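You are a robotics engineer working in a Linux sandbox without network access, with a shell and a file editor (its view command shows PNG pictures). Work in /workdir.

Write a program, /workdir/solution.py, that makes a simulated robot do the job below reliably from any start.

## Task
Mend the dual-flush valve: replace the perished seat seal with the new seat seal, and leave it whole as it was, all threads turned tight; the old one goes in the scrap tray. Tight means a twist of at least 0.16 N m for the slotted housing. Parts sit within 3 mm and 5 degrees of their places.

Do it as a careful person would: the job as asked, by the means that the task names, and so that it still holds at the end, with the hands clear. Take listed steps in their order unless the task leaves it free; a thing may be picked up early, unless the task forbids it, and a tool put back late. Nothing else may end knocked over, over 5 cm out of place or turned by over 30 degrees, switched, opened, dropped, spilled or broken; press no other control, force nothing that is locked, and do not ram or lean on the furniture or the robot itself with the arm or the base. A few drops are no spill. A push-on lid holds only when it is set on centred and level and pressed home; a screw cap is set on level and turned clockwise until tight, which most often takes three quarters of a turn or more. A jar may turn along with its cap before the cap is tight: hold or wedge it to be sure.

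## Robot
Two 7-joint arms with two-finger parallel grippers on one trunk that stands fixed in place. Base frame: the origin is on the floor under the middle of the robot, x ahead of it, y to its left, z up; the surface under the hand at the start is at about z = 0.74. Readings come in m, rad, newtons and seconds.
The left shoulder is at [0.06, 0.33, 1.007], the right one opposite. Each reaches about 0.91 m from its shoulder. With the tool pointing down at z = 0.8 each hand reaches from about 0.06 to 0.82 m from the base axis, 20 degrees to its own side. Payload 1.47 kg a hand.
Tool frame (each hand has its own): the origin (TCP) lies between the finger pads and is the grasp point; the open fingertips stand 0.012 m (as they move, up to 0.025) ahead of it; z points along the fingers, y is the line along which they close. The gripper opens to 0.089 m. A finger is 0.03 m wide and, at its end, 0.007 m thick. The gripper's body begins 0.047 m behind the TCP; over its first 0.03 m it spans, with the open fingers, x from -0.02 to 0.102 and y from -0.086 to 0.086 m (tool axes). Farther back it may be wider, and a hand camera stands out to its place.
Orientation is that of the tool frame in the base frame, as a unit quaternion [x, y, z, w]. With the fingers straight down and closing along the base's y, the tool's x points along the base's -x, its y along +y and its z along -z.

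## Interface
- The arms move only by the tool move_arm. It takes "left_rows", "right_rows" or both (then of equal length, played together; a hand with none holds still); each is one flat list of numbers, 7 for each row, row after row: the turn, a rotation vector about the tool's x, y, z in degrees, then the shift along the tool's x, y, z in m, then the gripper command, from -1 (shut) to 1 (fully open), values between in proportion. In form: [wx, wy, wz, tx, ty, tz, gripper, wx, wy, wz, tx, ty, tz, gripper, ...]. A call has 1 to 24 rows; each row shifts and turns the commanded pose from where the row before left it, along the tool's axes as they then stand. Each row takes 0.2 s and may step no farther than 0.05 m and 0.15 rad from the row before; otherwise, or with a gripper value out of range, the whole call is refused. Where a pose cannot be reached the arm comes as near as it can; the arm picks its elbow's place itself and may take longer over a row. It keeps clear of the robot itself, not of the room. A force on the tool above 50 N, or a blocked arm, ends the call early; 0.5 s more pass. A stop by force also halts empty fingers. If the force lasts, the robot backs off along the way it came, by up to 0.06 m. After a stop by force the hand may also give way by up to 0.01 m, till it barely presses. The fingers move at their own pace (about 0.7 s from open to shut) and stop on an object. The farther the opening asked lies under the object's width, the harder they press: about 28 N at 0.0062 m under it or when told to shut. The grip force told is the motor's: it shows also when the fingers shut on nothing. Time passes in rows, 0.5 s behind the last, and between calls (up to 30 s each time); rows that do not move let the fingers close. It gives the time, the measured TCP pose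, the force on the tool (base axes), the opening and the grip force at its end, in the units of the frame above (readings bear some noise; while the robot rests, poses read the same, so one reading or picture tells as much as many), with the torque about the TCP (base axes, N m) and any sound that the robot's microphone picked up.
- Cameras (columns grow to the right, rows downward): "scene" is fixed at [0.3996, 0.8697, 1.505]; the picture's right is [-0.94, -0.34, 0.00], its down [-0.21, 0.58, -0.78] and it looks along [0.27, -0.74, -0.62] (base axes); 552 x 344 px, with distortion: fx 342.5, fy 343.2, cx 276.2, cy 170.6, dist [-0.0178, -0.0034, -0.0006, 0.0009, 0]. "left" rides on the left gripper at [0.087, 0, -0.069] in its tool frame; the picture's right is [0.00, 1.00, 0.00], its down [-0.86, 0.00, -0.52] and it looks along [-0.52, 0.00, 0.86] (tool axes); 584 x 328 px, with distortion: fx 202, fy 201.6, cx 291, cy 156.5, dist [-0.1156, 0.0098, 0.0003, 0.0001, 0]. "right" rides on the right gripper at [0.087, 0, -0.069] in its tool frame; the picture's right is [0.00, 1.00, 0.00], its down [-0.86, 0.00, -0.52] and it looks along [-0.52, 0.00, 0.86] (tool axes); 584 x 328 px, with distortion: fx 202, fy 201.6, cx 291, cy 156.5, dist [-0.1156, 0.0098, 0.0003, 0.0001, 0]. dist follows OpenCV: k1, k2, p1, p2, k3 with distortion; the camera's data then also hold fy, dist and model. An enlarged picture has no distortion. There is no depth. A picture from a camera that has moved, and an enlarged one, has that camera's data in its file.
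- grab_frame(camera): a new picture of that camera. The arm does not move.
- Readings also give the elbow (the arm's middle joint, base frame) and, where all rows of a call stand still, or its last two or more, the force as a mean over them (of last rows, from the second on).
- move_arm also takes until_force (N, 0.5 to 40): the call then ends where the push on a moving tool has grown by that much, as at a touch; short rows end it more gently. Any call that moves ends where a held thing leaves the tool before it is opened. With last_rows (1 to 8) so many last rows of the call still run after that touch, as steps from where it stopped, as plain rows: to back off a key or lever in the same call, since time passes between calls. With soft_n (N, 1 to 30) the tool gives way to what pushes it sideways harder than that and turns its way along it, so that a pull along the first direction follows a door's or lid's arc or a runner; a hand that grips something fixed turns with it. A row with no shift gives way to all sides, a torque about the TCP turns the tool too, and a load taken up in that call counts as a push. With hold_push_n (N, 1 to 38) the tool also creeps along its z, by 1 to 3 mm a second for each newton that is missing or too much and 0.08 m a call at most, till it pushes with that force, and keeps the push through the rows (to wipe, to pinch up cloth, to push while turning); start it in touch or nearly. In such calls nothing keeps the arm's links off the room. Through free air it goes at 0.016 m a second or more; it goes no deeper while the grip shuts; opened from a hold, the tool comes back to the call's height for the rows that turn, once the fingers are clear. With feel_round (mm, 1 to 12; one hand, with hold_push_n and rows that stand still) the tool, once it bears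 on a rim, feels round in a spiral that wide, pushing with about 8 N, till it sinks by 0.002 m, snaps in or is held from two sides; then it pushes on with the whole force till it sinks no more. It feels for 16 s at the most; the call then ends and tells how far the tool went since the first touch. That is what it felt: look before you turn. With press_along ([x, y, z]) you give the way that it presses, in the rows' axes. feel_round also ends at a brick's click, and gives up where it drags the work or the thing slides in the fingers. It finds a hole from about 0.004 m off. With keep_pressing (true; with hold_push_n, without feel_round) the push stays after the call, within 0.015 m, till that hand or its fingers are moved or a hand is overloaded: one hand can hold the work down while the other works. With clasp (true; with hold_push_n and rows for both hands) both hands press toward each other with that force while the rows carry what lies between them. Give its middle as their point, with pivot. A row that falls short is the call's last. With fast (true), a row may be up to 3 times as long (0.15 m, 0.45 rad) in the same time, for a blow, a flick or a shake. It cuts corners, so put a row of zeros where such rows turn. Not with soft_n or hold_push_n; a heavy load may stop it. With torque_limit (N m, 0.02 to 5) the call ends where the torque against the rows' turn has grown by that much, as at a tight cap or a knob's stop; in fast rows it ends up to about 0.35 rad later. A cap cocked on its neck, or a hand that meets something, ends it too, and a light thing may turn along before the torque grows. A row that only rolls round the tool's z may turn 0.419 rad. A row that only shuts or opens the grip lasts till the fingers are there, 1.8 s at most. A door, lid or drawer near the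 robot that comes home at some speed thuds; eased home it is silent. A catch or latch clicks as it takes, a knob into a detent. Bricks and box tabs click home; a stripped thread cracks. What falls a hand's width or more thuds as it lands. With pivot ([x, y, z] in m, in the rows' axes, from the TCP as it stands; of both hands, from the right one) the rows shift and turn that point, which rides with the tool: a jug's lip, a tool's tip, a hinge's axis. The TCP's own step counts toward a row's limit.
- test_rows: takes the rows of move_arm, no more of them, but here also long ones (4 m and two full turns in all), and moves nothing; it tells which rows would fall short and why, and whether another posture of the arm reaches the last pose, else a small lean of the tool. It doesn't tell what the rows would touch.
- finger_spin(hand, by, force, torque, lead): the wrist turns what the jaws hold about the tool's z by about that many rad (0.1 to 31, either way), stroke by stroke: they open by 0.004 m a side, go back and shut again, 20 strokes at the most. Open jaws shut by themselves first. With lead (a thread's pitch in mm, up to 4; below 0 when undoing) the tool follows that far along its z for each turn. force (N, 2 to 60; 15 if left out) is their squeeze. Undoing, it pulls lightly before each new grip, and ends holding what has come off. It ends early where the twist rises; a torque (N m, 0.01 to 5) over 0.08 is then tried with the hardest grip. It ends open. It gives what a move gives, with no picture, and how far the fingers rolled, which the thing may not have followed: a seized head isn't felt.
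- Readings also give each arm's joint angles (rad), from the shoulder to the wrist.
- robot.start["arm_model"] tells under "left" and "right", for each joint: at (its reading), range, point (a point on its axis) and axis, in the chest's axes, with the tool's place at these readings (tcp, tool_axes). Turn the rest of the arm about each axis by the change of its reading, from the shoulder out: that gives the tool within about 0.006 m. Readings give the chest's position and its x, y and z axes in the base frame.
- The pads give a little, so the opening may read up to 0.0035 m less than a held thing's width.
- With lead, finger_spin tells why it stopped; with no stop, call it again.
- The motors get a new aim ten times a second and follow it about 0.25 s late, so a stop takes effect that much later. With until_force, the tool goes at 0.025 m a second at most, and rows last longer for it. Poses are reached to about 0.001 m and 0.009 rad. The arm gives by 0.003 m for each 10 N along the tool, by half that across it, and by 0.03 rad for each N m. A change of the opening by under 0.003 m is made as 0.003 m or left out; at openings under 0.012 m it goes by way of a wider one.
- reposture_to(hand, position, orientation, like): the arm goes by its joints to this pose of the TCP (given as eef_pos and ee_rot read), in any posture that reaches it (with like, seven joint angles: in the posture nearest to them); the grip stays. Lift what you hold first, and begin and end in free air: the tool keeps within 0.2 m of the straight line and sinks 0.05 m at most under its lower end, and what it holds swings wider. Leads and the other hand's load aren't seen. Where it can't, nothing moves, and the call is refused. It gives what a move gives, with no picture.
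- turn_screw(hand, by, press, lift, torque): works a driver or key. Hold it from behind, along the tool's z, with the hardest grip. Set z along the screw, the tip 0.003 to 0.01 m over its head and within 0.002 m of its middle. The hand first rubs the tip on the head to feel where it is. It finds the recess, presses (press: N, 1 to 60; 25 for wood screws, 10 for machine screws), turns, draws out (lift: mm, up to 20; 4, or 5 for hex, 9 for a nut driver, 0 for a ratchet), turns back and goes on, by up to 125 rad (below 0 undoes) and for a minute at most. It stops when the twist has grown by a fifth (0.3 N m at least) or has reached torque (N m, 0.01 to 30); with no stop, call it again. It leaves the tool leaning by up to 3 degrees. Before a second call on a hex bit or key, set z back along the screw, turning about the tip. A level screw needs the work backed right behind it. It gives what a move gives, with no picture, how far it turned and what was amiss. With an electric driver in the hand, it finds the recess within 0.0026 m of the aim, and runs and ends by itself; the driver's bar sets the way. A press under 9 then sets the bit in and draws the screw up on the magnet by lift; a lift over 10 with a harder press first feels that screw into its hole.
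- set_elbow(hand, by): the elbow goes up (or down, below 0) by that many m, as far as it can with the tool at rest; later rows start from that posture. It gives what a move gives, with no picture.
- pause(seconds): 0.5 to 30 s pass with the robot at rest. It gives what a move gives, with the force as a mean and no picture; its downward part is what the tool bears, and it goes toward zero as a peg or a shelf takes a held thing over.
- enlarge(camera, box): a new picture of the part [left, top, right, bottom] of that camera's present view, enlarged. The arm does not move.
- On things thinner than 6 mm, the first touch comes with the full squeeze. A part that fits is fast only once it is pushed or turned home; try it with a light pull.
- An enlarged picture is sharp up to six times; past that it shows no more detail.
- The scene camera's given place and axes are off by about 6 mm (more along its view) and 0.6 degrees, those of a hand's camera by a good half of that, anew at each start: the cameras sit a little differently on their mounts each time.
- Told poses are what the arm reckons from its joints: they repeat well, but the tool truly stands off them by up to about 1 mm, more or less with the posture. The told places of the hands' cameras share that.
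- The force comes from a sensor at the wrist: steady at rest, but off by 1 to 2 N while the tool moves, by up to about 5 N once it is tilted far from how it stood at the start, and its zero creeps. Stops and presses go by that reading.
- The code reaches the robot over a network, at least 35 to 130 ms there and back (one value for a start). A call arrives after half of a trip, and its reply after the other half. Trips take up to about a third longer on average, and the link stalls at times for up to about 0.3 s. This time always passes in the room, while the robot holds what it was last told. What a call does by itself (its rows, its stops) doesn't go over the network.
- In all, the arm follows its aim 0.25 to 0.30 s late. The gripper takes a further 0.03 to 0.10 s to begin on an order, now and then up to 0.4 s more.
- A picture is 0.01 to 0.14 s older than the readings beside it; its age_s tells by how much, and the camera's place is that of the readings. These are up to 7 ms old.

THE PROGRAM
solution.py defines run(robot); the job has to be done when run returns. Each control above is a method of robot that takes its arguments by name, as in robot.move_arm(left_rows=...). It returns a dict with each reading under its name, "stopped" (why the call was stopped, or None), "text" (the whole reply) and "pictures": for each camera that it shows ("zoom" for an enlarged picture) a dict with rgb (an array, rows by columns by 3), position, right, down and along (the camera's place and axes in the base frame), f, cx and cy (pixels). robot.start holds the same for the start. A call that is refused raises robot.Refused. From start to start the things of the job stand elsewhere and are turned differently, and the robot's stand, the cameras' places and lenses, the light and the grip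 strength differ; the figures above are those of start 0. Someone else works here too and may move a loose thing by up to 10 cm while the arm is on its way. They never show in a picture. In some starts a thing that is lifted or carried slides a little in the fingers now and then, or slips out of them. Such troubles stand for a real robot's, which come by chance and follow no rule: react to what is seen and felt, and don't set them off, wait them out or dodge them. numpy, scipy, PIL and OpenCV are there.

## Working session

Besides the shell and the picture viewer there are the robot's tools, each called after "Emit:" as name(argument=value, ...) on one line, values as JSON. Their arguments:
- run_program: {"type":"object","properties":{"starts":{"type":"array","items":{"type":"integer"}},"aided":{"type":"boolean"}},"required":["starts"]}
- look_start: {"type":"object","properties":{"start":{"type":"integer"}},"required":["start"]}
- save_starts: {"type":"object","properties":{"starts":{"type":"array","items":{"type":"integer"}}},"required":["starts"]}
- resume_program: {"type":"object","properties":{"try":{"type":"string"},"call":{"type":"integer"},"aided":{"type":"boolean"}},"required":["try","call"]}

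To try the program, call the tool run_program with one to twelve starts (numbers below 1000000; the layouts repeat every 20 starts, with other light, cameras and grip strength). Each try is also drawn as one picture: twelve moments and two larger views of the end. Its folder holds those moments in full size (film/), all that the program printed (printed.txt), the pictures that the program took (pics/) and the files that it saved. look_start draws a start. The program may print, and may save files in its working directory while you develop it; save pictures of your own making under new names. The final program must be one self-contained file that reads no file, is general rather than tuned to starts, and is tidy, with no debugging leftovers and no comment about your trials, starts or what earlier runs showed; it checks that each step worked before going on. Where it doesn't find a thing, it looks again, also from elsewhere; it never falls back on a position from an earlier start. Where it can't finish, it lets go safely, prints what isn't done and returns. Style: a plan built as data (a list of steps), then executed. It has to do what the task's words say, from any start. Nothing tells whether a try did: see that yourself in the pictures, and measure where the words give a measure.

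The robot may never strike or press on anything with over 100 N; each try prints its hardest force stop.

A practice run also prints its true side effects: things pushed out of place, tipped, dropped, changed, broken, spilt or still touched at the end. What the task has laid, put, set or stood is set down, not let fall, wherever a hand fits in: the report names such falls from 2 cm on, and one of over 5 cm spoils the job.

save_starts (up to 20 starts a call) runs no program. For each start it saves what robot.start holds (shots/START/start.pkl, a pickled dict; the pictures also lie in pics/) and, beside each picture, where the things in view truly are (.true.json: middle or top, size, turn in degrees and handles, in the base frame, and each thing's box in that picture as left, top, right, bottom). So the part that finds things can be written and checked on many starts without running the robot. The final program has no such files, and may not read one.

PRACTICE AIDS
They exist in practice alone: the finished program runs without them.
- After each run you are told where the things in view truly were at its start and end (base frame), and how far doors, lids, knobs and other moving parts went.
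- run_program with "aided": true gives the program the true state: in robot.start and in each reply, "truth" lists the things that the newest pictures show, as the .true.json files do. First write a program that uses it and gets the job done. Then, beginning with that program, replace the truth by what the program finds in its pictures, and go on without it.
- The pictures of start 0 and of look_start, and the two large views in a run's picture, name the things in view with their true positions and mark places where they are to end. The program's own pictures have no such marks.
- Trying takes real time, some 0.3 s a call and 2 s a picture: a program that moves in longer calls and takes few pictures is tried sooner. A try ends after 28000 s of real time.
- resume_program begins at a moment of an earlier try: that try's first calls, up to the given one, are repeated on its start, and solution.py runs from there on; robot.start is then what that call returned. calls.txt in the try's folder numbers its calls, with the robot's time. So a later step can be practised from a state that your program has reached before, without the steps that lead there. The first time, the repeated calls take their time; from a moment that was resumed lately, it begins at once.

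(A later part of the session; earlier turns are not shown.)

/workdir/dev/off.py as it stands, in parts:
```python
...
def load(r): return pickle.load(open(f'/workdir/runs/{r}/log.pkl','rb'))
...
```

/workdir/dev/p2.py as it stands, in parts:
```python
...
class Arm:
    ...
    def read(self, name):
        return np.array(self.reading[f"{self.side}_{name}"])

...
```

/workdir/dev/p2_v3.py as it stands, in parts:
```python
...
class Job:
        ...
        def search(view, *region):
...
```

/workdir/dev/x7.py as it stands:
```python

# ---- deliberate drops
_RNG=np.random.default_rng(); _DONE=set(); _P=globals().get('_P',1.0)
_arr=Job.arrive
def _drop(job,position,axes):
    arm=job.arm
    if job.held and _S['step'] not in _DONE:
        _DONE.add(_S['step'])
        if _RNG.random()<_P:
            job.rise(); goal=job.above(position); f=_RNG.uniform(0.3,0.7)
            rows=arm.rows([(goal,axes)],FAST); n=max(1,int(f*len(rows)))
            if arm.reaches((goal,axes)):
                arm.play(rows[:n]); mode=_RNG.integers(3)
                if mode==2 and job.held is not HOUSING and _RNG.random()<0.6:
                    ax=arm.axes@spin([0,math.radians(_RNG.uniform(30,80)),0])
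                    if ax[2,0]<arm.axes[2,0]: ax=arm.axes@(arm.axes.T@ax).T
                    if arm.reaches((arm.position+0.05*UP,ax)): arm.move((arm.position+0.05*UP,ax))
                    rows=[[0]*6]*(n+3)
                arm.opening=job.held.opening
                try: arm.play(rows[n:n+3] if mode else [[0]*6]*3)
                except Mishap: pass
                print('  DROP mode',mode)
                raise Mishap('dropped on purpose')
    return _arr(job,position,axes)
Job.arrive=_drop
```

```bash
cd /workdir; cat dev/wrap.py; cat dev/seat.py; cat dev/mkd.sh; ls runs | tail -15; python3 dev/seat.py 039 2>&1 | tail -40
```

```text
# ---- development wrapper
import pickle, traceback, time as _time
_LOG=[]; _CALLS=[]; _T={}; _S=dict(t=0,job=None,step='')
def _mm(v): return np.round(np.asarray(v)*1e3,1).tolist()
class _Spy:
    def __init__(s,r): s.r=r; s.start=r.start; s.Refused=r.Refused; s.note(r.start)
    def note(s,rep):
        _S['seen']={t['name'] for t in rep.get('truth',[])}
        for t in rep.get('truth',[]): _T[t['name']]=t
    def __getattr__(s,n):
        f=getattr(s.r,n)
        def g(**k):
            rep=f(**k)
            if rep.get('pictures'): s.note(rep)
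            if 't' in rep: _S['t']=rep['t']
            ex=[l for l in rep['text'].split('\n') if not l.startswith(('t:','left_','right_','chest','left joints','right joints','stopped in')) and 'stops so far' not in l] if n in('move_arm','reposture_to') else []
            if n=='reposture_to' or (n=='test_rows' and 'every row is in reach' not in rep['text']): ex=[n,rep['text'][:150] if n=='test_rows' else '']
            if rep.get('stopped') and 'as was asked' not in rep['stopped']: ex.append(rep['stopped'][:200])
            if ex: print(f"   ! t={_S['t']}",ex)
            _CALLS.append((n,_S['step'],{a:b for a,b in k.items() if 'rows' not in a},{a:b for a,b in rep.items() if a not in('pictures','truth')}))
            for c,p in (rep.get('pictures') or {}).items():
                j=_S['job']; a=j.arm
                _LOG.append(dict(step=_S['step'],t=_S['t'],pic=p,truth={t['name']:t for t in rep.get('truth',[])},pose=(a.position,a.axes),mount=a.mount,gap=a.gap,call=len(_CALLS),tag=traceback.extract_stack()[-3].name))
            return rep
        return g
def _true(part):
    t=_T.get(part.name)
    if t is None or 'centre' not in t: return None,None
    return np.array(t['centre'])-part.shape.height/2*UP,t
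def _rep(tag,job,part,fix):
    B,t=_true(part); F=level_axes(job.arm.axes)
    if fix is None: print(f"  {tag} {part.name[:9]} t={_S['t']} NONE true={t and (t['centre'],t['tilt'])} seen={part.name in _S['seen']}"); return
    if _LOG: _LOG[-1].setdefault('fix',[]).append((part.name,fix.base,fix.axes,fix.quality))
    print(f"  {tag} {part.name[:9]} t={_S['t']} q={fix.quality:.2f} tilt={fix.tilt:.1f}"+(f" err={_mm(F.T@(part.shape.middle(fix)-t['centre']))} T={t['tilt']} yaw={t['yaw']}"+('' if fix.on_end else f" ax={math.degrees(math.atan2(fix.axis[1],fix.axis[0])):.0f}") if B is not None else f" at={_mm(fix.base)}"))
def _hook(name,after):
    f=getattr(Job,name)
    def g(job,*a,**k):
        r=f(job,*a,**k); after(job,r,*a); return r
    setattr(Job,name,g)
_hook('measure',lambda j,r,p,*a:_rep('near',j,p,r))
_hook('measure_on_tube',lambda j,r,p,*a:(_rep('seat',j,p,r),r and print('     level',_mm(r.base[2]-j.tube[2]-p.seat))))
_hook('examine',lambda j,r,p,*a:_rep('exam',j,p,r))
_hook('spot_part',lambda j,r,v,p,*a,**k:_rep('spot',j,p,r))
def _g(j,r):
    a=j.arm; F=level_axes(a.axes); h=j.held_fix(); h.quality=j.hold.quality; _rep('hand',j,j.held,r and h)
    print('     slide',_mm(F.T@(a.position-pinch_place(j.held,h,a.axes))*-1),'gap',a.gap,'gf',a.read('gripper_force'))
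_hook('gauge',_g)
_hook('spot_tray',lambda j,r,*a:print('  tray',r is not None and 'scrap' in _T and (_mm((r.base-_T['scrap']['top'])[:2]),round((math.degrees(math.atan2(r.axes[1,0],r.axes[0,0]))-_T['scrap']['yaw']+45)%90-45))))
_hook('spot_plate',lambda j,r,*a:print('  plate',round(math.degrees(math.atan2(r.place.axes[1,0],r.place.axes[0,0])))))
_hook('lies_in_tray',lambda j,r,p:_rep('intray',j,p,j.lying[p] if r else None))
def _ch(j,r,part,P,A,costs,floor):
    a=j.arm; ax=A[r]; out=a.towards(P[r]); side=ax[:,1]
    room=clearance(a.balls(part.opening,P[r],ax),[b for b in j.blocks(part) if b.top>floor+0.003])
    print('  choose',a.side,'lay' if j.held else 'pick','at',np.round(P[r][:2]-j.tube[:2],2),'d',round(float(apart(P[r],a.shoulder)),2),'lean',round(math.degrees(math.atan2(-ax[2,0],-ax[2,2]))),'swing',round(a.outward*math.degrees(math.atan2(-side@out,np.cross(out,side)[2]))),'room',_mm(room),'cost',round(float(costs[r]),3),'spent',len(j.spent))
_hook('choose',_ch)
_hook('close_on',lambda j,r,*a:(not j.held_fix().tilt<16) and print('  closed gap',j.arm.gap,j.arm.read('joint angles').round(2).tolist()))
_hook('slide_down',lambda j,r,seat:print('  down',_mm(j.held_fix().base[2]-seat),j.arm.read('contact_force'),'stops',sum(1 for c in _CALLS[-25:] if c[1]==_S['step'] and c[3].get('stopped'))))
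_hook('straddle',lambda j,r:print('  palm',_mm(r-j.tube[2]),j.arm.read('joint angles').round(2).tolist()))
_hook('find_mouth',lambda j,r,*a:print('  entry stops',sum(1 for c in _CALLS[-15:] if c[1]==_S['step'] and c[2].get('until_force')==5 and c[3].get('stopped')),j.arm.side,j.arm is j.main))
_fit=fit
def fit(view,shape,guess,*a,**k):
    r=_fit(view,shape,guess,*a,**k)
    if (shape is TUBE or shape is TUBE_MOUTH) and 'repair stand' in _T:
        j=_S['job']; F=level_axes(j.arm.axes); print('  mouth' if shape is TUBE_MOUTH else '  tubeseen',f'g={guess.quality:.2f} q={r.quality:.2f}','shift',_mm(F.T@(r.base-j.tube)),'err',_mm(F.T@(r.base-[*_T['repair stand']['centre'][:2],0.979])))
    return r
_un=Job.unstraddle
def _u(j): print('  unstraddle wound',round(j.wound,1),'T',j.arm.read('ft_torque'),'grips',sum(1 for c in _CALLS if c[1]==_S['step'] and 'torque_limit' in c[2])); _un(j)
Job.unstraddle=_u
_rg=Job.regain
def _r(j):
    part=j.held; a=j.arm
    if part:
        at=j.held_fix().base; j.robot.grab_frame(camera='scene'); j.robot.pause(seconds=2); j.robot.grab_frame(camera='scene'); t=_T.get(part.name)
        print('  LOSS',part.name,'t',_S['t'],'hand at',np.round(at-at_height(j.tube,j.table),3),'now',t and (np.round(np.array(t['centre'])-at_height(j.tube,j.table),3),t['tilt']),part.name in _S['seen'])
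    _rg(j)
Job.regain=_r
_STATES=[]; _PARTS={p.name:p for p in (CAP,COLLAR,HOUSING,RING,FLOAT,DISC,OLD_SEAL,NEW_SEAL)}
def _enc(v,job):
    if isinstance(v,Part): return ('@part',v.name)
    if isinstance(v,Arm): return ('@arm',v.side)
    if isinstance(v,Block): return ('@block',_enc(v.place,job),v.radius,v.top,v.half,v.hollow)
    if isinstance(v,Fix): return ('@fix',v.base,v.axes,v.quality)
    if isinstance(v,View): return ('@view',v.picture,v.eye,v.axes)
    if isinstance(v,dict): return ('@dict',[(_enc(a,job),_enc(b,job)) for a,b in v.items()])
    if isinstance(v,(set,list)): return ('@'+type(v).__name__,[_enc(a,job) for a in v])
    return v
def _dec(v,arms):
    if not(isinstance(v,tuple) and v and isinstance(v[0],str) and v[0][0]=='@'): return v
    k=v[0][1:]
    if k=='part': return _PARTS[v[1]]
    if k=='arm': return arms[v[1]]
    if k=='block': return Block(_dec(v[1],arms),*v[2:])
    if k=='fix': return Fix(*v[1:])
    if k=='view': return View(*v[1:])
    if k=='dict': return {_dec(a,arms):_dec(b,arms) for a,b in v[1]}
    return dict(set=set,list=list)[k](_dec(a,arms) for a in v[1])
def _save(job,title):
    _STATES.append(dict(title=title,call=len(_CALLS),job={k:_enc(v,job) for k,v in job.__dict__.items() if k!='robot'},arms={a.side:{k:v for k,v in a.__dict__.items() if k not in('robot','reading')} for a in job.arms}))
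if '_RESUME' in globals():
    import base64,zlib
    _R=pickle.loads(zlib.decompress(base64.b64decode(_RESUME))); PLAN=PLAN[[s[0] for s in PLAN].index(_R['title']):]
    def _init(job,robot):
        arms={}
        for s,d in _R['arms'].items(): a=arms[s]=Arm.__new__(Arm); a.__dict__.update(d,robot=robot,reading=_R['reading'])
        job.__dict__.update(globals().get('_EXTRA',{})); job.__dict__.update({k:_dec(v,arms) for k,v in _R['job'].items()},robot=robot)
    Job.__init__=_init
_attempt=attempt
def attempt(job,title,action,*parts):
    _save(job,title); _STATES[-1]['reading']={k:v for k,v in job.arm.reading.items() if k not in('pictures','truth')}
    _S['job']=job; _S['step']=title; print(f"# {title} t={_S['t']} call={len(_CALLS)}")
    r=_attempt(job,title,action,*parts)
    if action.__name__=='survey' and r and 'top cap' in _T: print('  tube err',_mm(level_axes(job.arm.axes).T@(job.tube-[*_T['top cap']['centre'][:2],0.979])),job.arm.side)
    return r
_run=run
def run(robot):
    import io,contextlib
    spy=_Spy(robot); buf=io.StringIO()
    try:
        with contextlib.redirect_stdout(buf):
            try: _run(spy)
            except Exception: print(traceback.format_exc())
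    finally:
        open('dev.txt','w').write(buf.getvalue()); pickle.dump(_LOG,open('log.pkl','wb')); pickle.dump(_CALLS,open('calls.pkl','wb')); pickle.dump(_STATES,open('states.pkl','wb'))
        L=buf.getvalue().split('\n'); print('\n'.join([l[:170] for l in L if l.startswith(('Trouble','Not done','The valve')) or 'Error' in l][-8:]))
import re,glob,sys,collections,numpy as np
D=collections.defaultdict(list)
for pat in sys.argv[1:]:
  for r in sorted(glob.glob(f'/workdir/runs/{pat}*')):
    try: T=open(r+'/dev.txt').read()
    except Exception: continue
    for m in re.finditer(r'  seat (.{9}) t=\S+ q=(\S+) tilt=(\S+) err=\[(.*?)\] T=(\d+).*\n +level (\S+)',T.replace('top cap','top cap  ')):
        e=[float(x) for x in m[4].split(',')]
        D[m[1]].append((float(m[2]),float(m[3]),int(m[5]),float(m[6]),e[2],r[-11:]))
for k,v in D.items():
    a=np.array([x[:5] for x in v]); print(k,len(v),'q min',a[:,0].min(),'tilt pct',np.percentile(a[:,1],[50,90,99]).round(1),'level',np.percentile(a[:,3],[1,10,50,90,99]).round(1))
    for x in v:
        if x[1]>2.5 or x[2]>1 or x[3]>1.3: print('    ',x)
cd /workdir; cat dev/p1.py dev/p2.py dev/wrap.py > solution.py; echo "_P=$1" >> solution.py; cat dev/x7.py >> solution.py; python3 -m py_compile solution.py && echo ok
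038_start7
038_start8
038_start9
039_start1
039_start10
039_start11
039_start12
039_start13
039_start14
039_start15
039_start2
039_start3
039_start6
039_start7
039_start9
new seat  14 q min 0.61 tilt pct [0.6 6.  6.5] level [-0.6 -0.5  0.2  2.4  2.6]
     (0.82, 4.8, 5, 2.2, 1.1, '039_start13')
     (0.86, 0.1, 180, -0.0, 0.1, '039_start15')
     (0.84, 5.8, 6, 2.3, 0.0, '/039_start6')
     (0.83, 6.1, 7, 2.6, 0.3, '/039_start6')
     (0.85, 5.1, 6, 2.2, -0.1, '/039_start6')
     (0.84, 6.6, 7, 2.5, 0.2, '/039_start6')
     (0.61, 0.8, 8, -0.6, -2.9, '/039_start6')
lift disc 9 q min 0.79 tilt pct [1.6 2.1 2.1] level [-2.5 -2.3 -1.5 -1.1 -0.5]
half-flus 9 q min 0.87 tilt pct [0.9 1.6 1.7] level [-0.2 -0.2  0.1  0.5  1.2]
     (0.91, 0.4, 180, 0.3, 0.1, '039_start12')
     (0.92, 0.9, 180, 1.3, 1.8, '/039_start9')
ballast r 8 q min 0.79 tilt pct [1.9 2.8 2.9] level [-3.3 -3.  -2.4 -2.  -1.5]
     (0.86, 1.9, 180, -2.9, -1.8, '039_start11')
     (0.92, 2.9, 0, -2.3, -1.4, '039_start13')
     (0.79, 2.8, 0, -3.3, -2.5, '039_start14')
stop coll 8 q min 0.84 tilt pct [2.  2.7 2.8] level [-0.7 -0.6 -0.3  0.1  0.2]
     (0.84, 1.9, 180, -0.3, 0.5, '039_start10')
     (0.95, 2.7, 0, -0.6, 0.5, '039_start11')
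     (0.91, 2.8, 180, -0.6, 0.0, '/039_start9')
top cap   7 q min 0.94 tilt pct [0.4 0.6 0.6] level [-0.6 -0.5 -0.2 -0.   0.1]
```

```bash
cd /workdir; cat runs/039_start6/printed.txt | cut -c1-200 | head -60; cat dev/lm.py; cat dev/calls.py
```

```text
Trouble while trying to press on the top cap: something is in the hand's way
Trouble while trying to press on the top cap: the top cap isn't where it seemed to be
Trouble while trying to press on the top cap: the top cap isn't where it seemed to be
Trouble while trying to press on the top cap: the top cap isn't where it seemed to be
Trouble while trying to press on the top cap: the top cap isn't where it seemed to be
Trouble while trying to press on the top cap: the fingers missed the top cap
Trouble while trying to press on the top cap: the hand can't get at the place of the top cap
Not done: press on the top cap
import sys; sys.path.insert(0,'/workdir/dev')
from off import *
L=load(sys.argv[1]); t0,t1=float(sys.argv[2]),float(sys.argv[3]); tags=sys.argv[4].split(',') if len(sys.argv)>4 and sys.argv[4] else None
BY={p.name:p for p in PARTS.values()}
ims=[]
for e in L:
    if not t0<=e['t']<=t1 or (tags and e['tag'] not in tags): continue
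    p,R=e['pose']; eye,ax=e['mount']; v=View(e['pic'],p+R@eye,R@ax)
    items=[(BY[n].shape,Fix(b,a)) for n,b,a,q in e.get('fix',[])]
    im=draw(v,items,1,0.8,f"{e['t']} {e['tag']} "+' '.join(f"{f[3]:.2f}" for f in e.get('fix',[])))
    ims.append(cv2.resize(im,(584,328),interpolation=cv2.INTER_AREA))
print(len(ims)); sheet(ims[:15],3 if len(ims)>4 else 2,'/workdir/m.png')
import pickle,sys,numpy as np
C=pickle.load(open(f'/workdir/runs/{sys.argv[1]}/calls.pkl','rb')); t0,t1=float(sys.argv[2]),float(sys.argv[3]); t=0
side=sys.argv[4] if len(sys.argv)>4 else 'left'
for i,(n,step,k,r) in enumerate(C):
    t=r.get('t',t)
    if t0<=t<=t1 and n!='test_rows':
        g=lambda x:r.get(side+'_'+x)
        print(i+1,n[:7],t,{a:b for a,b in k.items() if a in('until_force','torque_limit','soft_n','hold_push_n')},g('eef_pos'),'F',g('contact_force'),'Tz',g('ft_torque') and g('ft_torque')[2],'gap',g('finger_gap'),'gf',g('gripper_force'),(r.get('stopped') or '')[:70], 'H:'+str(r['heard']) if 'heard' in r else '')
```

```bash
cd /workdir; awk '/# fit the new seal/,/# fit the lift disc/' runs/039_start6/dev.txt | cut -c1-190; echo; awk '/# fit the new seal/,/# fit the lift disc/' runs/039_start13/dev.txt | cut -c1-190; cat dev/x7.py
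```

```text
# fit the new seal t=618.2 call=428
  spot new seat  t=620.5 q=0.92 tilt=0.0 err=[-2.2, -0.4, -0.3] T=0 yaw=-91.0
  exam new seat  t=620.5 q=0.93 tilt=0.0 err=[-1.5, 1.5, -0.7] T=0 yaw=-91.0
  choose right pick at [0.04 0.31] d 0.66 lean 42 swing 16 room 63.4 cost 0.0 spent 1
  near new seat  t=629.8 q=1.00 tilt=0.0 err=[0.3, -0.1, 0.3] T=0 yaw=-91.0
  hand new seat  t=636.3 q=0.93 tilt=1.5 err=[-1.8, -0.0, -1.4] T=0 yaw=-89.0
     slide [-0.1, -0.0, -2.6] gap 0.036 gf 4.9
   ! t=640.3 ['heard: thud']
  DROP mode 1
Trouble while trying to fit the new seal: dropped on purpose
  LOSS new seat seal t 642.9 hand at [0.016 0.117 0.281] now (array([-0.004,  0.176,  0.004]), 0) True
  mouth g=0.81 q=0.88 shift [0.1, 0.2, -0.0] err [0.7, 0.8, -0.3]
  spot new seat  t=648.8 q=1.00 tilt=0.0 err=[-10.4, -3.2, 15.7] T=0 yaw=-102.0
  exam new seat  t=648.8 q=0.84 tilt=0.0 err=[-2.3, 0.6, -0.7] T=0 yaw=-102.0
  choose right pick at [-0.01  0.18] d 0.57 lean 42 swing 72 room 4.1 cost 0.0 spent 1
  near new seat  t=658.6 q=0.87 tilt=0.0 err=[0.5, -0.6, -0.2] T=0 yaw=-102.0
  hand new seat  t=664.5 q=0.86 tilt=1.5 err=[-0.3, 0.3, 0.4] T=0 yaw=-102.0
     slide [-0.0, -0.1, -6.5] gap 0.0356 gf 6.1
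  hand new seat  t=669.8 q=0.92 tilt=1.2 err=[0.2, -0.0, 0.6] T=0 yaw=-65.0
     slide [0.2, -0.2, -6.6] gap 0.0356 gf 5.8
  tubeseen g=0.98 q=0.82 shift [-0.3, -0.2, 0.2] err [0.3, 0.4, -0.0]
  entry stops 0 right True
  down 4.1 [-0.8 -0.7 -0.3] stops 0
  seat new seat  t=691.0 q=0.84 tilt=5.8 err=[1.2, 0.1, 0.0] T=6 yaw=-66.0
     level 2.3
Trouble while trying to fit the new seal: the new seat seal isn't down on its seat
  mouth g=0.77 q=0.85 shift [0.0, 0.0, -0.0] err [0.6, 0.6, -0.3]
  hand new seat  t=712.0 q=0.88 tilt=4.7 err=[0.8, 0.1, 0.4] T=6 yaw=-67.0
     slide [0.4, -0.1, -1.7] gap 0.0356 gf 5.9
  hand new seat  t=714.9 q=0.93 tilt=4.3 err=[0.3, 0.3, 0.5] T=6 yaw=-68.0
     slide [0.5, -0.1, -1.7] gap 0.0356 gf 5.9
  tubeseen g=1.00 q=0.96 shift [-0.2, -0.3, 0.2] err [0.4, 0.3, -0.1]
  entry stops 0 right True
  down 4.0 [-1.2 -0.6 -0.5] stops 0
  seat new seat  t=736.2 q=0.83 tilt=6.1 err=[1.2, -0.1, 0.3] T=7 yaw=-68.0
     level 2.6
Trouble while trying to fit the new seal: the new seat seal isn't down on its seat
  mouth g=0.77 q=0.89 shift [-0.3, 0.1, -0.0] err [0.3, 0.6, -0.3]
  hand new seat  t=757.4 q=0.73 tilt=4.7 err=[0.7, 0.4, 0.8] T=6 yaw=-65.0
     slide [0.5, -0.0, -1.1] gap 0.0364 gf 6.0
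  hand new seat  t=761.3 q=0.89 tilt=4.5 err=[0.4, 0.4, 1.0] T=6 yaw=-65.0
     slide [0.7, -0.0, -1.1] gap 0.0364 gf 5.5
  tubeseen g=1.00 q=0.96 shift [-0.2, -0.2, 0.2] err [0.4, 0.4, -0.0]
  entry stops 0 right True
  down 3.7 [-1.2 -0.5 -0.3] stops 0
  seat new seat  t=782.5 q=0.85 tilt=5.1 err=[1.3, 0.0, -0.1] T=6 yaw=-64.0
     level 2.2
Trouble while trying to fit the new seal: the new seat seal isn't down on its seat
  mouth g=0.77 q=0.86 shift [-0.1, -0.2, -0.0] err [0.5, 0.4, -0.3]
  hand new seat  t=803.3 q=0.80 tilt=3.1 err=[1.0, 0.1, 0.5] T=6 yaw=-65.0
     slide [1.1, -0.0, -2.9] gap 0.036 gf 7.3
  hand new seat  t=806.4 q=0.90 tilt=4.0 err=[1.1, -0.3, 0.8] T=6 yaw=-64.0
     slide [1.2, -0.1, -2.5] gap 0.0356 gf 6.3
  tubeseen g=0.98 q=0.87 shift [-0.2, -0.3, 0.3] err [0.4, 0.3, 0.0]
  entry stops 0 right True
  down 3.4 [-1.  -0.7 -0.5] stops 0
  seat new seat  t=827.9 q=0.84 tilt=6.6 err=[2.0, 0.3, 0.2] T=7 yaw=-64.0
     level 2.5
Trouble while trying to fit the new seal: the new seat seal isn't down on its seat
  mouth g=0.77 q=0.88 shift [0.0, 0.2, -0.0] err [0.6, 0.8, -0.3]
  hand new seat  t=849.0 q=0.78 tilt=4.3 err=[1.1, -0.5, 0.1] T=7 yaw=-64.0
     slide [0.2, -0.1, -1.5] gap 0.0356 gf 6.1
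  hand new seat  t=851.9 q=0.98 tilt=5.1 err=[0.6, 0.4, 0.7] T=7 yaw=-64.0
     slide [0.2, -0.1, -1.0] gap 0.0356 gf 5.5
  tubeseen g=1.00 q=0.96 shift [-0.2, -0.0, 0.3] err [0.4, 0.6, 0.0]
  entry stops 0 right True
  down 4.5 [-1.  -0.5 -0.4] stops 0
  seat new seat  t=873.3 q=0.61 tilt=0.8 err=[2.8, 0.4, -2.9] T=8 yaw=-64.0
     level -0.6
# fit the lift disc t=873.3 call=611

# fit the new seal t=383.9 call=272
  spot new seat  t=386.9 q=1.00 tilt=0.0 err=[-2.1, -1.4, 0.9] T=0 yaw=-121.0
  exam new seat  t=386.9 q=0.93 tilt=0.0 err=[-1.9, -0.5, 0.3] T=0 yaw=-121.0
  choose left pick at [0.01 0.29] d 0.67 lean 42 swing 16 room 80.0 cost 0.0 spent 1
  near new seat  t=396.2 q=0.87 tilt=0.0 err=[0.0, -2.0, 0.4] T=0 yaw=-121.0
  hand new seat  t=402.4 q=0.93 tilt=1.4 err=[-0.5, -1.8, 1.3] T=0 yaw=-121.0
     slide [0.4, -0.0, -2.8] gap 0.0361 gf 5.2
   ! t=409.3 ['heard: thud']
  DROP mode 0
Trouble while trying to fit the new seal: dropped on purpose
  LOSS new seat seal t 411.9 hand at [0.01  0.18  0.281] now (array([0.048, 0.146, 0.003]), 0) True
  mouth g=0.73 q=0.80 shift [0.1, 0.5, -0.0] err [-0.3, -0.7, 0.9]
  spot new seat  t=419.1 q=1.00 tilt=0.0 err=[-3.4, -0.9, 0.9] T=0 yaw=-104.0
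  exam new seat  t=419.1 q=0.92 tilt=0.0 err=[-1.7, -0.2, 0.0] T=0 yaw=-104.0
  choose left pick at [0.04 0.15] d 0.69 lean 42 swing -15 room 3.8 cost 0.0 spent 1
  near new seat  t=430.1 q=0.97 tilt=0.0 err=[1.1, -0.8, 1.1] T=0 yaw=-104.0
  hand new seat  t=437.1 q=0.96 tilt=1.7 err=[0.7, -0.9, 1.4] T=0 yaw=-103.0
     slide [-0.4, 0.1, -8.5] gap 0.0361 gf 6.0
  hand new seat  t=444.2 q=0.90 tilt=2.1 err=[-0.3, -1.7, 1.1] T=0 yaw=-85.0
     slide [-0.3, 0.2, -8.5] gap 0.0361 gf 5.3
  tubeseen g=1.00 q=0.95 shift [-0.1, 0.1, -0.1] err [-0.5, -1.1, 0.7]
  entry stops 0 left True
  down 5.0 [-1.1  0.9  2.6] stops 0
  seat new seat  t=465.7 q=0.82 tilt=4.8 err=[0.2, -1.4, 1.1] T=5 yaw=-81.0
     level 2.2
Trouble while trying to fit the new seal: the new seat seal isn't down on its seat
  mouth g=0.77 q=0.81 shift [0.5, 0.6, -0.0] err [0.1, -0.6, 0.9]
  hand new seat  t=486.0 q=0.82 tilt=3.2 err=[-0.7, -0.7, 0.9] T=5 yaw=-81.0
     slide [0.5, 0.1, -3.1] gap 0.0367 gf 4.8
  hand new seat  t=489.1 q=0.96 tilt=3.4 err=[0.3, -1.1, 1.4] T=5 yaw=-81.0
     slide [1.1, 0.2, -3.2] gap 0.0367 gf 5.2
  tubeseen g=0.94 q=0.87 shift [-0.1, 0.3, 0.3] err [-0.5, -0.9, 1.2]
  entry stops 0 left True
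  down 4.5 [-1.   0.6  0.7] stops 0
  seat new seat  t=510.5 q=0.84 tilt=0.2 err=[0.6, -1.1, 1.5] T=0 yaw=-81.0
     level 0.7
# fit the lift disc t=510.5 call=362

# ---- deliberate drops
_RNG=np.random.default_rng(); _DONE=set(); _P=globals().get('_P',1.0)
_arr=Job.arrive
def _drop(job,position,axes):
    arm=job.arm
    if job.held and _S['step'] not in _DONE:
        _DONE.add(_S['step'])
        if _RNG.random()<_P:
            job.rise(); goal=job.above(position); f=_RNG.uniform(0.3,0.7)
            rows=arm.rows([(goal,axes)],FAST); n=max(1,int(f*len(rows)))
            if arm.reaches((goal,axes)):
                arm.play(rows[:n]); mode=_RNG.integers(3)
                if mode==2 and job.held is not HOUSING and _RNG.random()<0.6:
                    ax=arm.axes@spin([0,math.radians(_RNG.uniform(30,80)),0])
                    if ax[2,0]<arm.axes[2,0]: ax=arm.axes@(arm.axes.T@ax).T
                    if arm.reaches((arm.position+0.05*UP,ax)): arm.move((arm.position+0.05*UP,ax))
                    rows=[[0]*6]*(n+3)
                arm.opening=job.held.opening
                try: arm.play(rows[n:n+3] if mode else [[0]*6]*3)
                except Mishap: pass
                print('  DROP mode',mode)
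                raise Mishap('dropped on purpose')
    return _arr(job,position,axes)
Job.arrive=_drop
```

```bash
cd /workdir; python3 dev/lm.py 039_start6 660 740; python3 dev/calls.py 039_start6 668 692 right; python3 dev/calls.py 039_start6 713 737 right
```

```text
7
474 move_ar 668.0 {} [0.6071, -0.3373, 1.0457] F [-1.2, -0.7, -0.2] Tz 0.01 gap 0.0356 gf 6.0  
475 move_ar 669.8 {'until_force': 6} [0.6067, -0.3386, 1.0205] F [-1.2, 0.1, -0.5] Tz -0.08 gap 0.0356 gf 5.8  
476 enlarge 669.8 {} None F None Tz None gap None gf None  
477 move_ar 671.5 {'until_force': 6} [0.6067, -0.3387, 1.0097] F [-1.2, -0.4, -0.2] Tz -0.03 gap 0.0356 gf 5.8  
478 move_ar 672.3 {'until_force': 6} [0.6058, -0.3381, 1.0097] F [-1.1, -0.2, -0.2] Tz -0.06 gap 0.0356 gf 5.9  
479 move_ar 674.7 {'until_force': 5} [0.6058, -0.3381, 1.0019] F [-1.3, -0.6, -0.2] Tz -0.02 gap 0.0468 gf 26.3  
480 move_ar 680.0 {'until_force': 5} [0.6061, -0.3383, 0.931] F [-1.3, -0.4, -0.3] Tz -0.03 gap 0.0476 gf 25.9  
481 move_ar 685.4 {'until_force': 5} [0.6055, -0.3382, 0.8585] F [-1.4, -0.3, -0.4] Tz -0.03 gap 0.0476 gf 26.1  
482 move_ar 686.4 {'until_force': 5} [0.6052, -0.3381, 0.853] F [-0.8, -0.7, -0.3] Tz -0.02 gap 0.0476 gf 25.7  
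483 move_ar 687.5 {'until_force': 3} [0.6056, -0.3381, 0.8525] F [-0.2, -0.9, 0.3] Tz -0.01 gap 0.0476 gf 25.5 stopped in row 3 (right hand): the force on the tool changed by as muc 
484 move_ar 688.6 {} [0.6055, -0.3381, 0.8525] F [-1.0, -0.5, -0.2] Tz -0.03 gap 0.0648 gf 0.1  
485 move_ar 689.4 {} [0.6057, -0.3382, 0.8554] F [-1.1, -0.5, -0.2] Tz -0.03 gap 0.0648 gf 0.0  
486 move_ar 691.0 {} [0.5482, -0.3207, 0.8554] F [-0.9, -0.2, -0.4] Tz -0.07 gap 0.0648 gf 0.1  
487 enlarge 691.0 {} None F None Tz None gap None gf None  
505 move_ar 713.2 {} [0.6062, -0.3391, 1.0444] F [-1.2, -0.6, -0.2] Tz -0.02 gap 0.0356 gf 6.1  
506 move_ar 714.9 {'until_force': 6} [0.6061, -0.3372, 1.0156] F [-1.2, -0.4, -0.1] Tz -0.02 gap 0.0356 gf 5.9  
507 enlarge 714.9 {} None F None Tz None gap None gf None  
508 move_ar 716.6 {'until_force': 6} [0.6063, -0.3392, 1.005] F [-1.2, -0.5, -0.5] Tz -0.03 gap 0.0356 gf 5.7  
509 move_ar 717.4 {'until_force': 6} [0.6063, -0.3375, 1.0048] F [-1.3, -0.3, -0.3] Tz -0.05 gap 0.0356 gf 5.7  
510 move_ar 719.8 {'until_force': 5} [0.6058, -0.3376, 0.9969] F [-1.2, -0.6, -0.6] Tz -0.01 gap 0.0463 gf 26.2  
511 move_ar 725.2 {'until_force': 5} [0.6057, -0.3373, 0.9256] F [-1.3, -0.6, -0.1] Tz -0.02 gap 0.0476 gf 25.8  
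512 move_ar 730.5 {'until_force': 5} [0.605, -0.337, 0.854] F [-1.0, -0.4, -0.2] Tz -0.04 gap 0.0476 gf 26.2  
513 move_ar 731.5 {'until_force': 5} [0.6054, -0.337, 0.848] F [-1.2, -0.6, -0.5] Tz -0.02 gap 0.0476 gf 26.7  
514 move_ar 732.9 {'until_force': 3} [0.6058, -0.3378, 0.8463] F [-0.7, -1.1, -0.3] Tz -0.05 gap 0.0476 gf 26.4 stopped in row 4 (right hand): the force on the tool changed by as muc 
515 move_ar 733.8 {} [0.605, -0.3374, 0.8461] F [-1.1, -0.5, -0.4] Tz -0.03 gap 0.0644 gf 0.1  
516 move_ar 734.6 {} [0.6048, -0.3375, 0.8494] F [-1.3, -0.3, -0.8] Tz -0.04 gap 0.0644 gf 0.0  
517 move_ar 736.2 {} [0.5475, -0.3196, 0.8494] F [-1.2, -0.4, -0.4] Tz -0.02 gap 0.0644 gf 0.0  
518 enlarge 736.2 {} None F None Tz None gap None gf None  
```

View /workdir/m.png

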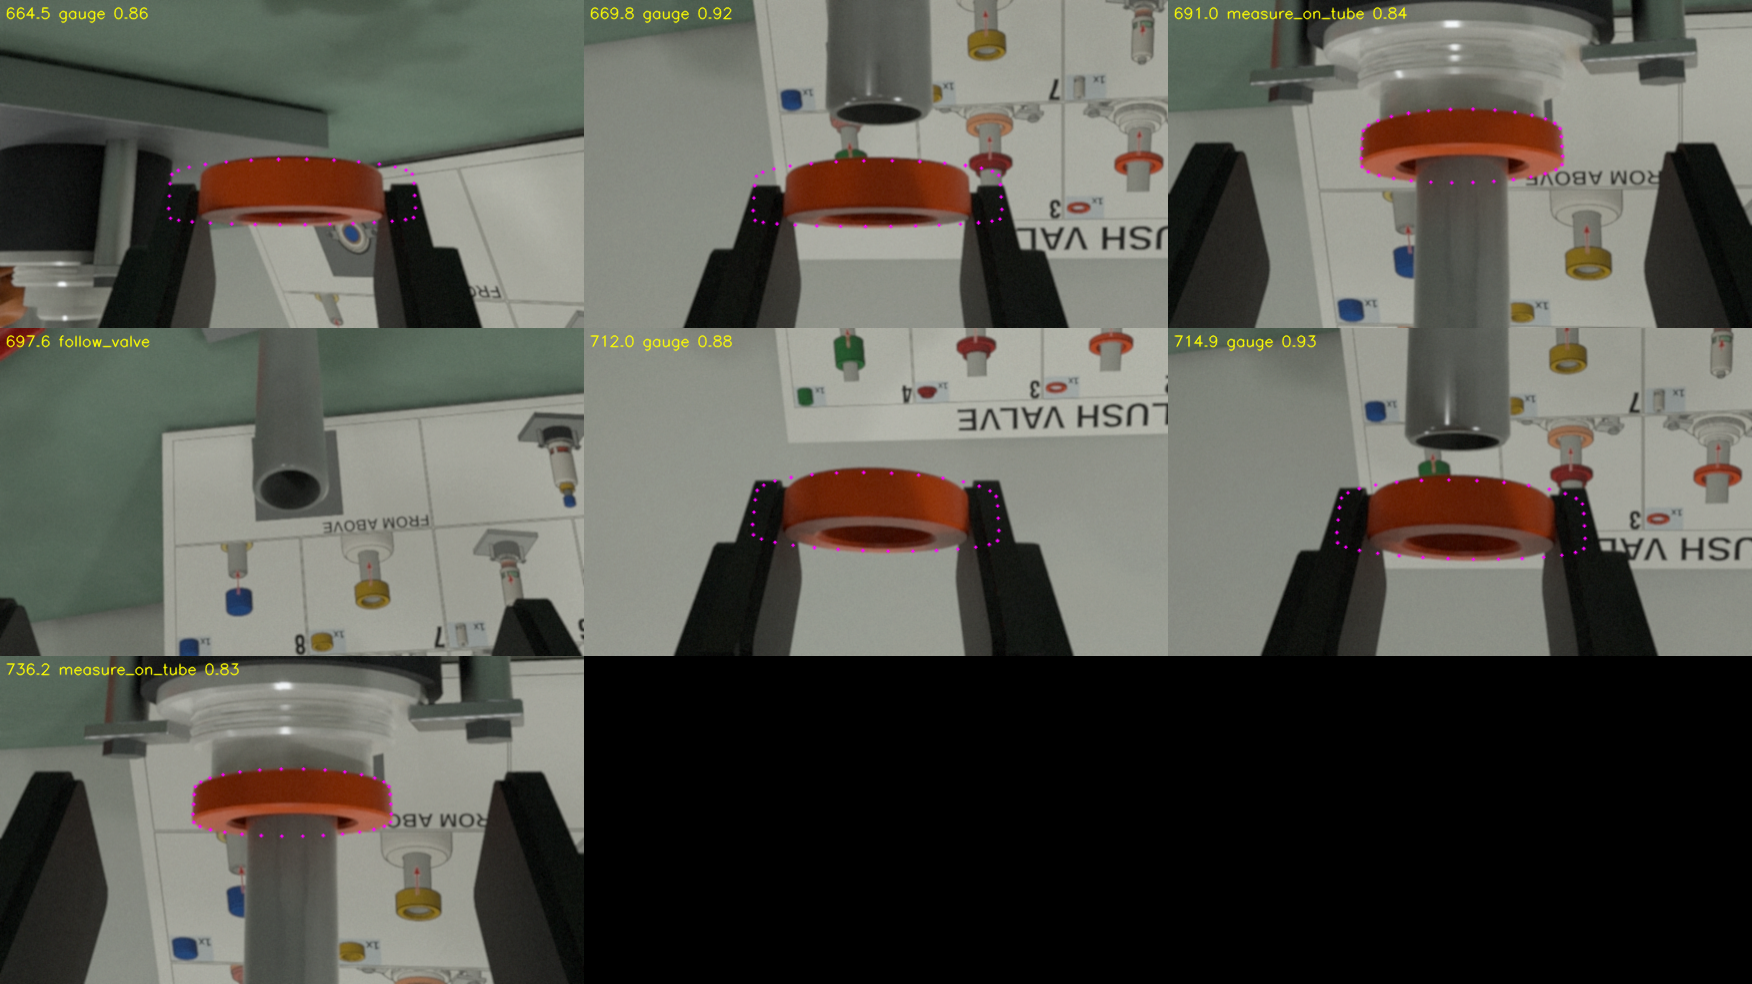

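```bash
cd /workdir; cat > dev/sl.py <<'E'
import pickle,re,glob,sys,numpy as np
for pat in sys.argv[1:]:
  for r in sorted(glob.glob(f'/workdir/runs/{pat}*')):
    try: T=open(r+'/dev.txt').read(); C=pickle.load(open(r+'/calls.pkl','rb'))
    except Exception: continue
    m=re.search(r'# fit the new seal(.*?)(# fit the lift|\Z)',T,re.S)
    if not m: continue
    ev=re.findall(r'hand new seat .*? tilt=(\S+) err=(\[.*?\]).*\n.*slide (\[.*?\]).*\n  tubeseen .*err (\[.*?\])\n  entry stops \d+ (\w+).*\n  down (\S+).*\n(?:   !.*\n)*  seat new seat  t=(\S+) q=\S+ tilt=(\S+) err=(\[.*?\]) T=(\d+).*\n +level (\S+)',m[1])
    for tilt,he,sl,te,side,down,t,st,se,TT,lev in ev:
        i=[k for k,c in enumerate(C) if c[2].get('until_force')==3 and c[3].get('t',0)<float(t)][-1]
        z0=C[i-1][3][side+'_eef_pos'][2]; z1=C[i][3][side+'_eef_pos'][2]
        he,te=np.array(eval(he)),np.array(eval(te))
        print(r[-12:].rjust(12),'tilt',tilt,'miss',(te-he).round(1),'slide',sl,'down',down,'end',round(float(down)+1000*(z1-z0),1),'stop' if C[i][3]['stopped'] else 'free','-> T',TT,'lev',lev)
E
python3 dev/sl.py 03[3-9]
```

```text
/034_start54 tilt 1.7 miss [ 2.4  0.5 -0.7] slide [0.4, -0.0, -1.1] down 3.7 end 3.0 stop -> T 0 lev -1.6
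/034_start56 tilt 1.5 miss [ 0.2 -0.2 -0.3] slide [-0.4, 0.2, -2.6] down 0.0 end -0.8 stop -> T 0 lev 0.2
/034_start57 tilt 0.2 miss [ 0.3  0.1 -1.1] slide [1.2, 0.2, -2.1] down -0.0 end -1.2 stop -> T 0 lev 0.6
/034_start58 tilt 1.7 miss [ 0.3  0.4 -0.9] slide [0.3, 0.2, -2.0] down -0.5 end -2.7 stop -> T 0 lev 0.2
/034_start59 tilt 1.8 miss [ 0.1  0.3 -0.2] slide [0.1, 0.1, -2.1] down -0.1 end -3.1 stop -> T 0 lev 0.1
/034_start60 tilt 1.1 miss [ 0.8 -0.5 -0.6] slide [0.6, 0.1, -1.5] down -0.8 end -4.7 stop -> T 0 lev 0.1
/034_start61 tilt 2.6 miss [ 0.7  0.6 -0.5] slide [0.1, 0.0, -1.9] down 0.1 end -1.5 stop -> T 0 lev -0.1
/034_start62 tilt 2.7 miss [ 0.6  0.5 -0.3] slide [-0.5, -0.2, -2.3] down 1.9 end -0.3 stop -> T 0 lev 0.4
/034_start63 tilt 1.4 miss [ 1.5  0.7 -0.6] slide [0.3, -0.3, -2.0] down 0.5 end -1.3 stop -> T 0 lev -0.5
/034_start64 tilt 1.8 miss [ 0.8  0.2 -0.5] slide [-0.3, -0.1, -1.1] down 0.1 end -3.6 stop -> T 0 lev 0.6
/034_start65 tilt 1.0 miss [ 0.2 -0.4 -0.3] slide [0.6, 0.3, -1.9] down -0.1 end -4.8 stop -> T 0 lev -0.4
/034_start66 tilt 1.3 miss [ 0.3  0.5 -0.5] slide [-0.3, -0.0, -3.1] down 0.1 end -1.6 stop -> T 0 lev 0.2
/037_start67 tilt 1.1 miss [ 1.5 -0.2 -0.7] slide [-0.6, 0.0, -3.2] down 2.5 end -0.7 stop -> T 0 lev -0.0
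/037_start68 tilt 1.6 miss [ 0.9  0.3 -1.1] slide [0.6, -0.2, -1.6] down 1.7 end 0.2 stop -> T 0 lev -0.2
/037_start69 tilt 1.5 miss [-0.1  0.4 -1.2] slide [-0.3, 0.1, -1.5] down 1.8 end -0.2 stop -> T 0 lev 0.9
/037_start70 tilt 2.6 miss [ 0.   0.5 -0.9] slide [0.3, 0.1, -2.1] down 4.3 end -0.0 stop -> T 0 lev -0.0
/037_start71 tilt 1.2 miss [ 0.6 -0.2 -0.9] slide [0.1, 0.2, -4.0] down 1.1 end 0.0 stop -> T 0 lev 0.3
/037_start72 tilt 1.1 miss [ 0.5 -0.1 -0.3] slide [-0.0, 0.0, -2.4] down 1.4 end -0.3 stop -> T 0 lev -0.1
/037_start73 tilt 1.6 miss [ 0.2  0.6 -1. ] slide [-0.4, 0.1, -2.8] down 4.9 end -0.6 stop -> T 0 lev -0.3
/037_start74 tilt 1.3 miss [ 0.5  0.1 -0.8] slide [0.3, -0.0, -1.6] down 5.0 end 2.1 stop -> T 6 lev 2.7
/037_start74 tilt 4.9 miss [-0.8 -0.1 -1.1] slide [0.5, -0.2, -3.4] down 4.1 end 1.6 stop -> T 0 lev -0.3
/037_start75 tilt 1.5 miss [-0.1  0.  -0.4] slide [-0.0, -0.2, -1.9] down 3.7 end -0.0 stop -> T 0 lev -0.1
/037_start76 tilt 1.9 miss [-0.4 -0.1 -0.2] slide [0.6, 0.0, -1.6] down 4.7 end -0.2 stop -> T 0 lev 0.2
/037_start77 tilt 1.6 miss [ 0.6  0.4 -0.7] slide [0.4, 0.1, -2.4] down 4.1 end 0.1 stop -> T 0 lev -0.5
/037_start78 tilt 2.4 miss [ 1.8  0.3 -0.7] slide [0.3, -0.0, -2.1] down 4.5 end 0.2 stop -> T 0 lev 0.2
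s/038_start0 tilt 1.7 miss [ 0.5 -0.2 -0.8] slide [-0.0, 0.1, -1.7] down 1.5 end 0.1 stop -> T 0 lev 0.1
/038_start10 tilt 1.2 miss [ 0.1  0.5 -0.7] slide [0.4, 0.0, -2.3] down 4.3 end -0.2 stop -> T 0 lev -0.2
/038_start10 tilt 1.2 miss [ 0.4  0.8 -0.2] slide [-0.1, 0.1, -0.7] down 4.4 end -0.1 stop -> T 0 lev -0.4
s/038_start2 tilt 2.2 miss [ 1.1  0.7 -0.6] slide [0.9, -0.3, -2.8] down 4.6 end 2.7 stop -> T 0 lev -0.0
s/038_start4 tilt 1.1 miss [ 0.5  0.2 -0.8] slide [-0.4, -0.0, -1.7] down 3.8 end 0.1 stop -> T 0 lev -0.7
s/038_start5 tilt 1.3 miss [ 1.   0.2 -0.4] slide [0.3, 0.1, -1.1] down 3.8 end 0.3 stop -> T 0 lev 0.5
s/038_start8 tilt 1.3 miss [ 0.8  0.2 -0.8] slide [-0.5, -0.1, -3.1] down 4.6 end -0.1 stop -> T 0 lev 1.4
s/038_start9 tilt 1.7 miss [0.3 0.3 0.1] slide [0.3, 0.2, -0.8] down 4.2 end 3.0 stop -> T 5 lev 2.3
s/038_start9 tilt 3.7 miss [-0.1  0.1 -0.9] slide [1.5, -0.1, -1.9] down 4.2 end 0.9 stop -> T 0 lev -0.1
/039_start10 tilt 4.7 miss [ 0.8  0.8 -0.5] slide [0.6, 0.0, -2.1] down 4.0 end 0.9 stop -> T 0 lev -0.4
/039_start11 tilt 1.3 miss [ 0.4 -0.2 -0.2] slide [1.1, 0.0, -7.3] down 4.2 end 0.1 stop -> T 0 lev -0.1
/039_start12 tilt 1.7 miss [ 0.2  0.5 -0.7] slide [0.4, 0.0, -2.0] down 3.8 end 0.1 stop -> T 0 lev 0.4
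/039_start13 tilt 2.1 miss [-0.2  0.6 -0.4] slide [-0.3, 0.2, -8.5] down 5.0 end 4.1 stop -> T 5 lev 2.2
/039_start13 tilt 3.4 miss [-0.8  0.2 -0.2] slide [1.1, 0.2, -3.2] down 4.5 end 1.1 stop -> T 0 lev 0.7
/039_start14 tilt 3.3 miss [-0.9  0.3  0. ] slide [0.4, -0.0, -2.3] down 2.7 end 0.4 stop -> T 0 lev -0.5
/039_start15 tilt 1.6 miss [-0.6  0.7 -0.8] slide [-0.8, -0.2, -7.9] down 3.3 end 0.7 stop -> T 180 lev -0.0
s/039_start2 tilt 2.5 miss [-0.7  0.7 -0.6] slide [0.4, -0.2, -1.7] down 3.0 end 0.4 stop -> T 0 lev -0.2
s/039_start6 tilt 1.2 miss [ 0.1  0.4 -0.6] slide [0.2, -0.2, -6.6] down 4.1 end 3.6 stop -> T 6 lev 2.3
s/039_start6 tilt 4.3 miss [ 0.1  0.  -0.6] slide [0.5, -0.1, -1.7] down 4.0 end 2.3 stop -> T 7 lev 2.6
s/039_start6 tilt 4.5 miss [ 0.  0. -1.] slide [0.7, -0.0, -1.1] down 3.7 end 1.7 stop -> T 6 lev 2.2
s/039_start6 tilt 4.0 miss [-0.7  0.6 -0.8] slide [1.2, -0.1, -2.5] down 3.4 end 2.1 stop -> T 7 lev 2.5
s/039_start6 tilt 5.1 miss [-0.2  0.2 -0.7] slide [0.2, -0.1, -1.0] down 4.5 end 2.2 stop -> T 8 lev -0.6
s/039_start9 tilt 1.1 miss [ -70.6  293.1 -237.8] slide [0.5, 0.2, -2.0] down 3.8 end -0.0 stop -> T 0 lev -0.3
```

```bash
cd /workdir; cat dev/mkr.py dev/mkx.py; ls dev/x*.py; cat dev/x10.py; grep -n "^#" runs/037_start74/dev.txt
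```

```text
import pickle,base64,zlib,sys
S=pickle.load(open(f'/workdir/runs/{sys.argv[1]}/states.pkl','rb')); s=[x for x in S if sys.argv[2] in x['title']][0]
for a in s['arms'].values(): a['frame']=dict(a['frame'],rgb=a['frame']['rgb']*0)
R=lambda f:open('/workdir/dev/'+f).read()
open('/workdir/solution.py','w').write(R('p1.py')+R('p2.py')+'\n_RESUME=%r\n'%base64.b64encode(zlib.compress(pickle.dumps(s)))+R('wrap.py')+(R(sys.argv[3]) if len(sys.argv)>3 else ''))
print(s['title'],'call',s['call'])
import pickle,base64,zlib,sys
L=pickle.load(open(f'/workdir/runs/{sys.argv[1]}/log.pkl','rb'))
fr=[e for e in L if e['tag']=='overlook' and e['pic']['f']<260][-1]['pic']; fr=dict(fr); fr['rgb']=fr['rgb']*0
S=dict(frame=fr,mount=L[-1]['mount'])
R=lambda f:open('/workdir/dev/'+f).read()
open('/workdir/solution.py','w').write(R('p1.py')+R('p2.py')+'\nSTATE=%r\n'%base64.b64encode(zlib.compress(pickle.dumps(S)))+R('xh.py')+R(sys.argv[2]))
dev/x1.py
dev/x10.py
dev/x2.py
dev/x3.py
dev/x4.py
dev/x5.py
dev/x6.py
dev/x7.py
dev/x8.py
dev/x9.py
dev/xh.py

def _probe(job):
    arm=job.main
    arm.creep(job.stand_before_valve(CAP,CAP.seat)); job.close_on(CAP,Fix(job.tube+CAP.seat*UP))
    def note(tag,r): print(tag,r,_mm(job.held_fix().base[2]-job.tube[2]-CAP.seat),arm.read('contact_force'),arm.reading.get('heard',''),arm.gap)
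    def pulls():
        for f in (2,3,4,6,8,12,20):
            r=arm.feel(0.012*UP,f,0.001); note(f'pull {f}',r)
            if arm.reading.get('heard') or not r: break
            arm.shift((job.tube[2]+CAP.seat-job.held_fix().base[2])*UP)
    pulls()
    for f in (6,8,10,12,18,25):
        r=arm.feel(-0.024*UP,f,0.001 if f<18 else 0.002); note(f'press {f}',r)
        if arm.reading.get('heard'): break
    arm.wait(1); note('wait',0)
    pulls()
    r=arm.feel(-0.03*UP,18,0.002); note('press 18',r)
    r=arm.feel(0.008*UP,3,0.001); note('pull 3',r)
    job.let_go(); arm.shift(0.003*UP); arm.shift(-0.06*arm.ahead,0.015)
    job.check_seated(CAP)
PLAN=PLAN[:1]+[('probe',_probe)]
1:# find the valve, the new seal and the scrap tray t=0 call=0
6:# take off the top cap t=16.9 call=21
12:# take off the stop collar t=45.4 call=41
17:# unscrew the housing t=76.3 call=61
20:# take off the housing t=130.5 call=92
25:# take off the ballast ring t=166.1 call=112
30:# take off the float t=202.1 call=132
35:# take off the lift disc t=240.5 call=152
40:# lay the perished seal in the scrap tray t=277.1 call=172
47:# see that the valve stands where it stood t=318.5 call=198
49:# fit the new seal t=322.3 call=201
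74:# fit the lift disc t=430.7 call=274
88:# fit the float t=478.9 call=305
102:# fit the ballast ring t=526.5 call=337
116:# fit the housing t=573.0 call=368
127:# screw the housing tight t=630.6 call=402
131:# fit the stop collar t=684.6 call=431
145:# press on the top cap t=725.4 call=461
197:# take the hands clear t=987.2 call=644
```

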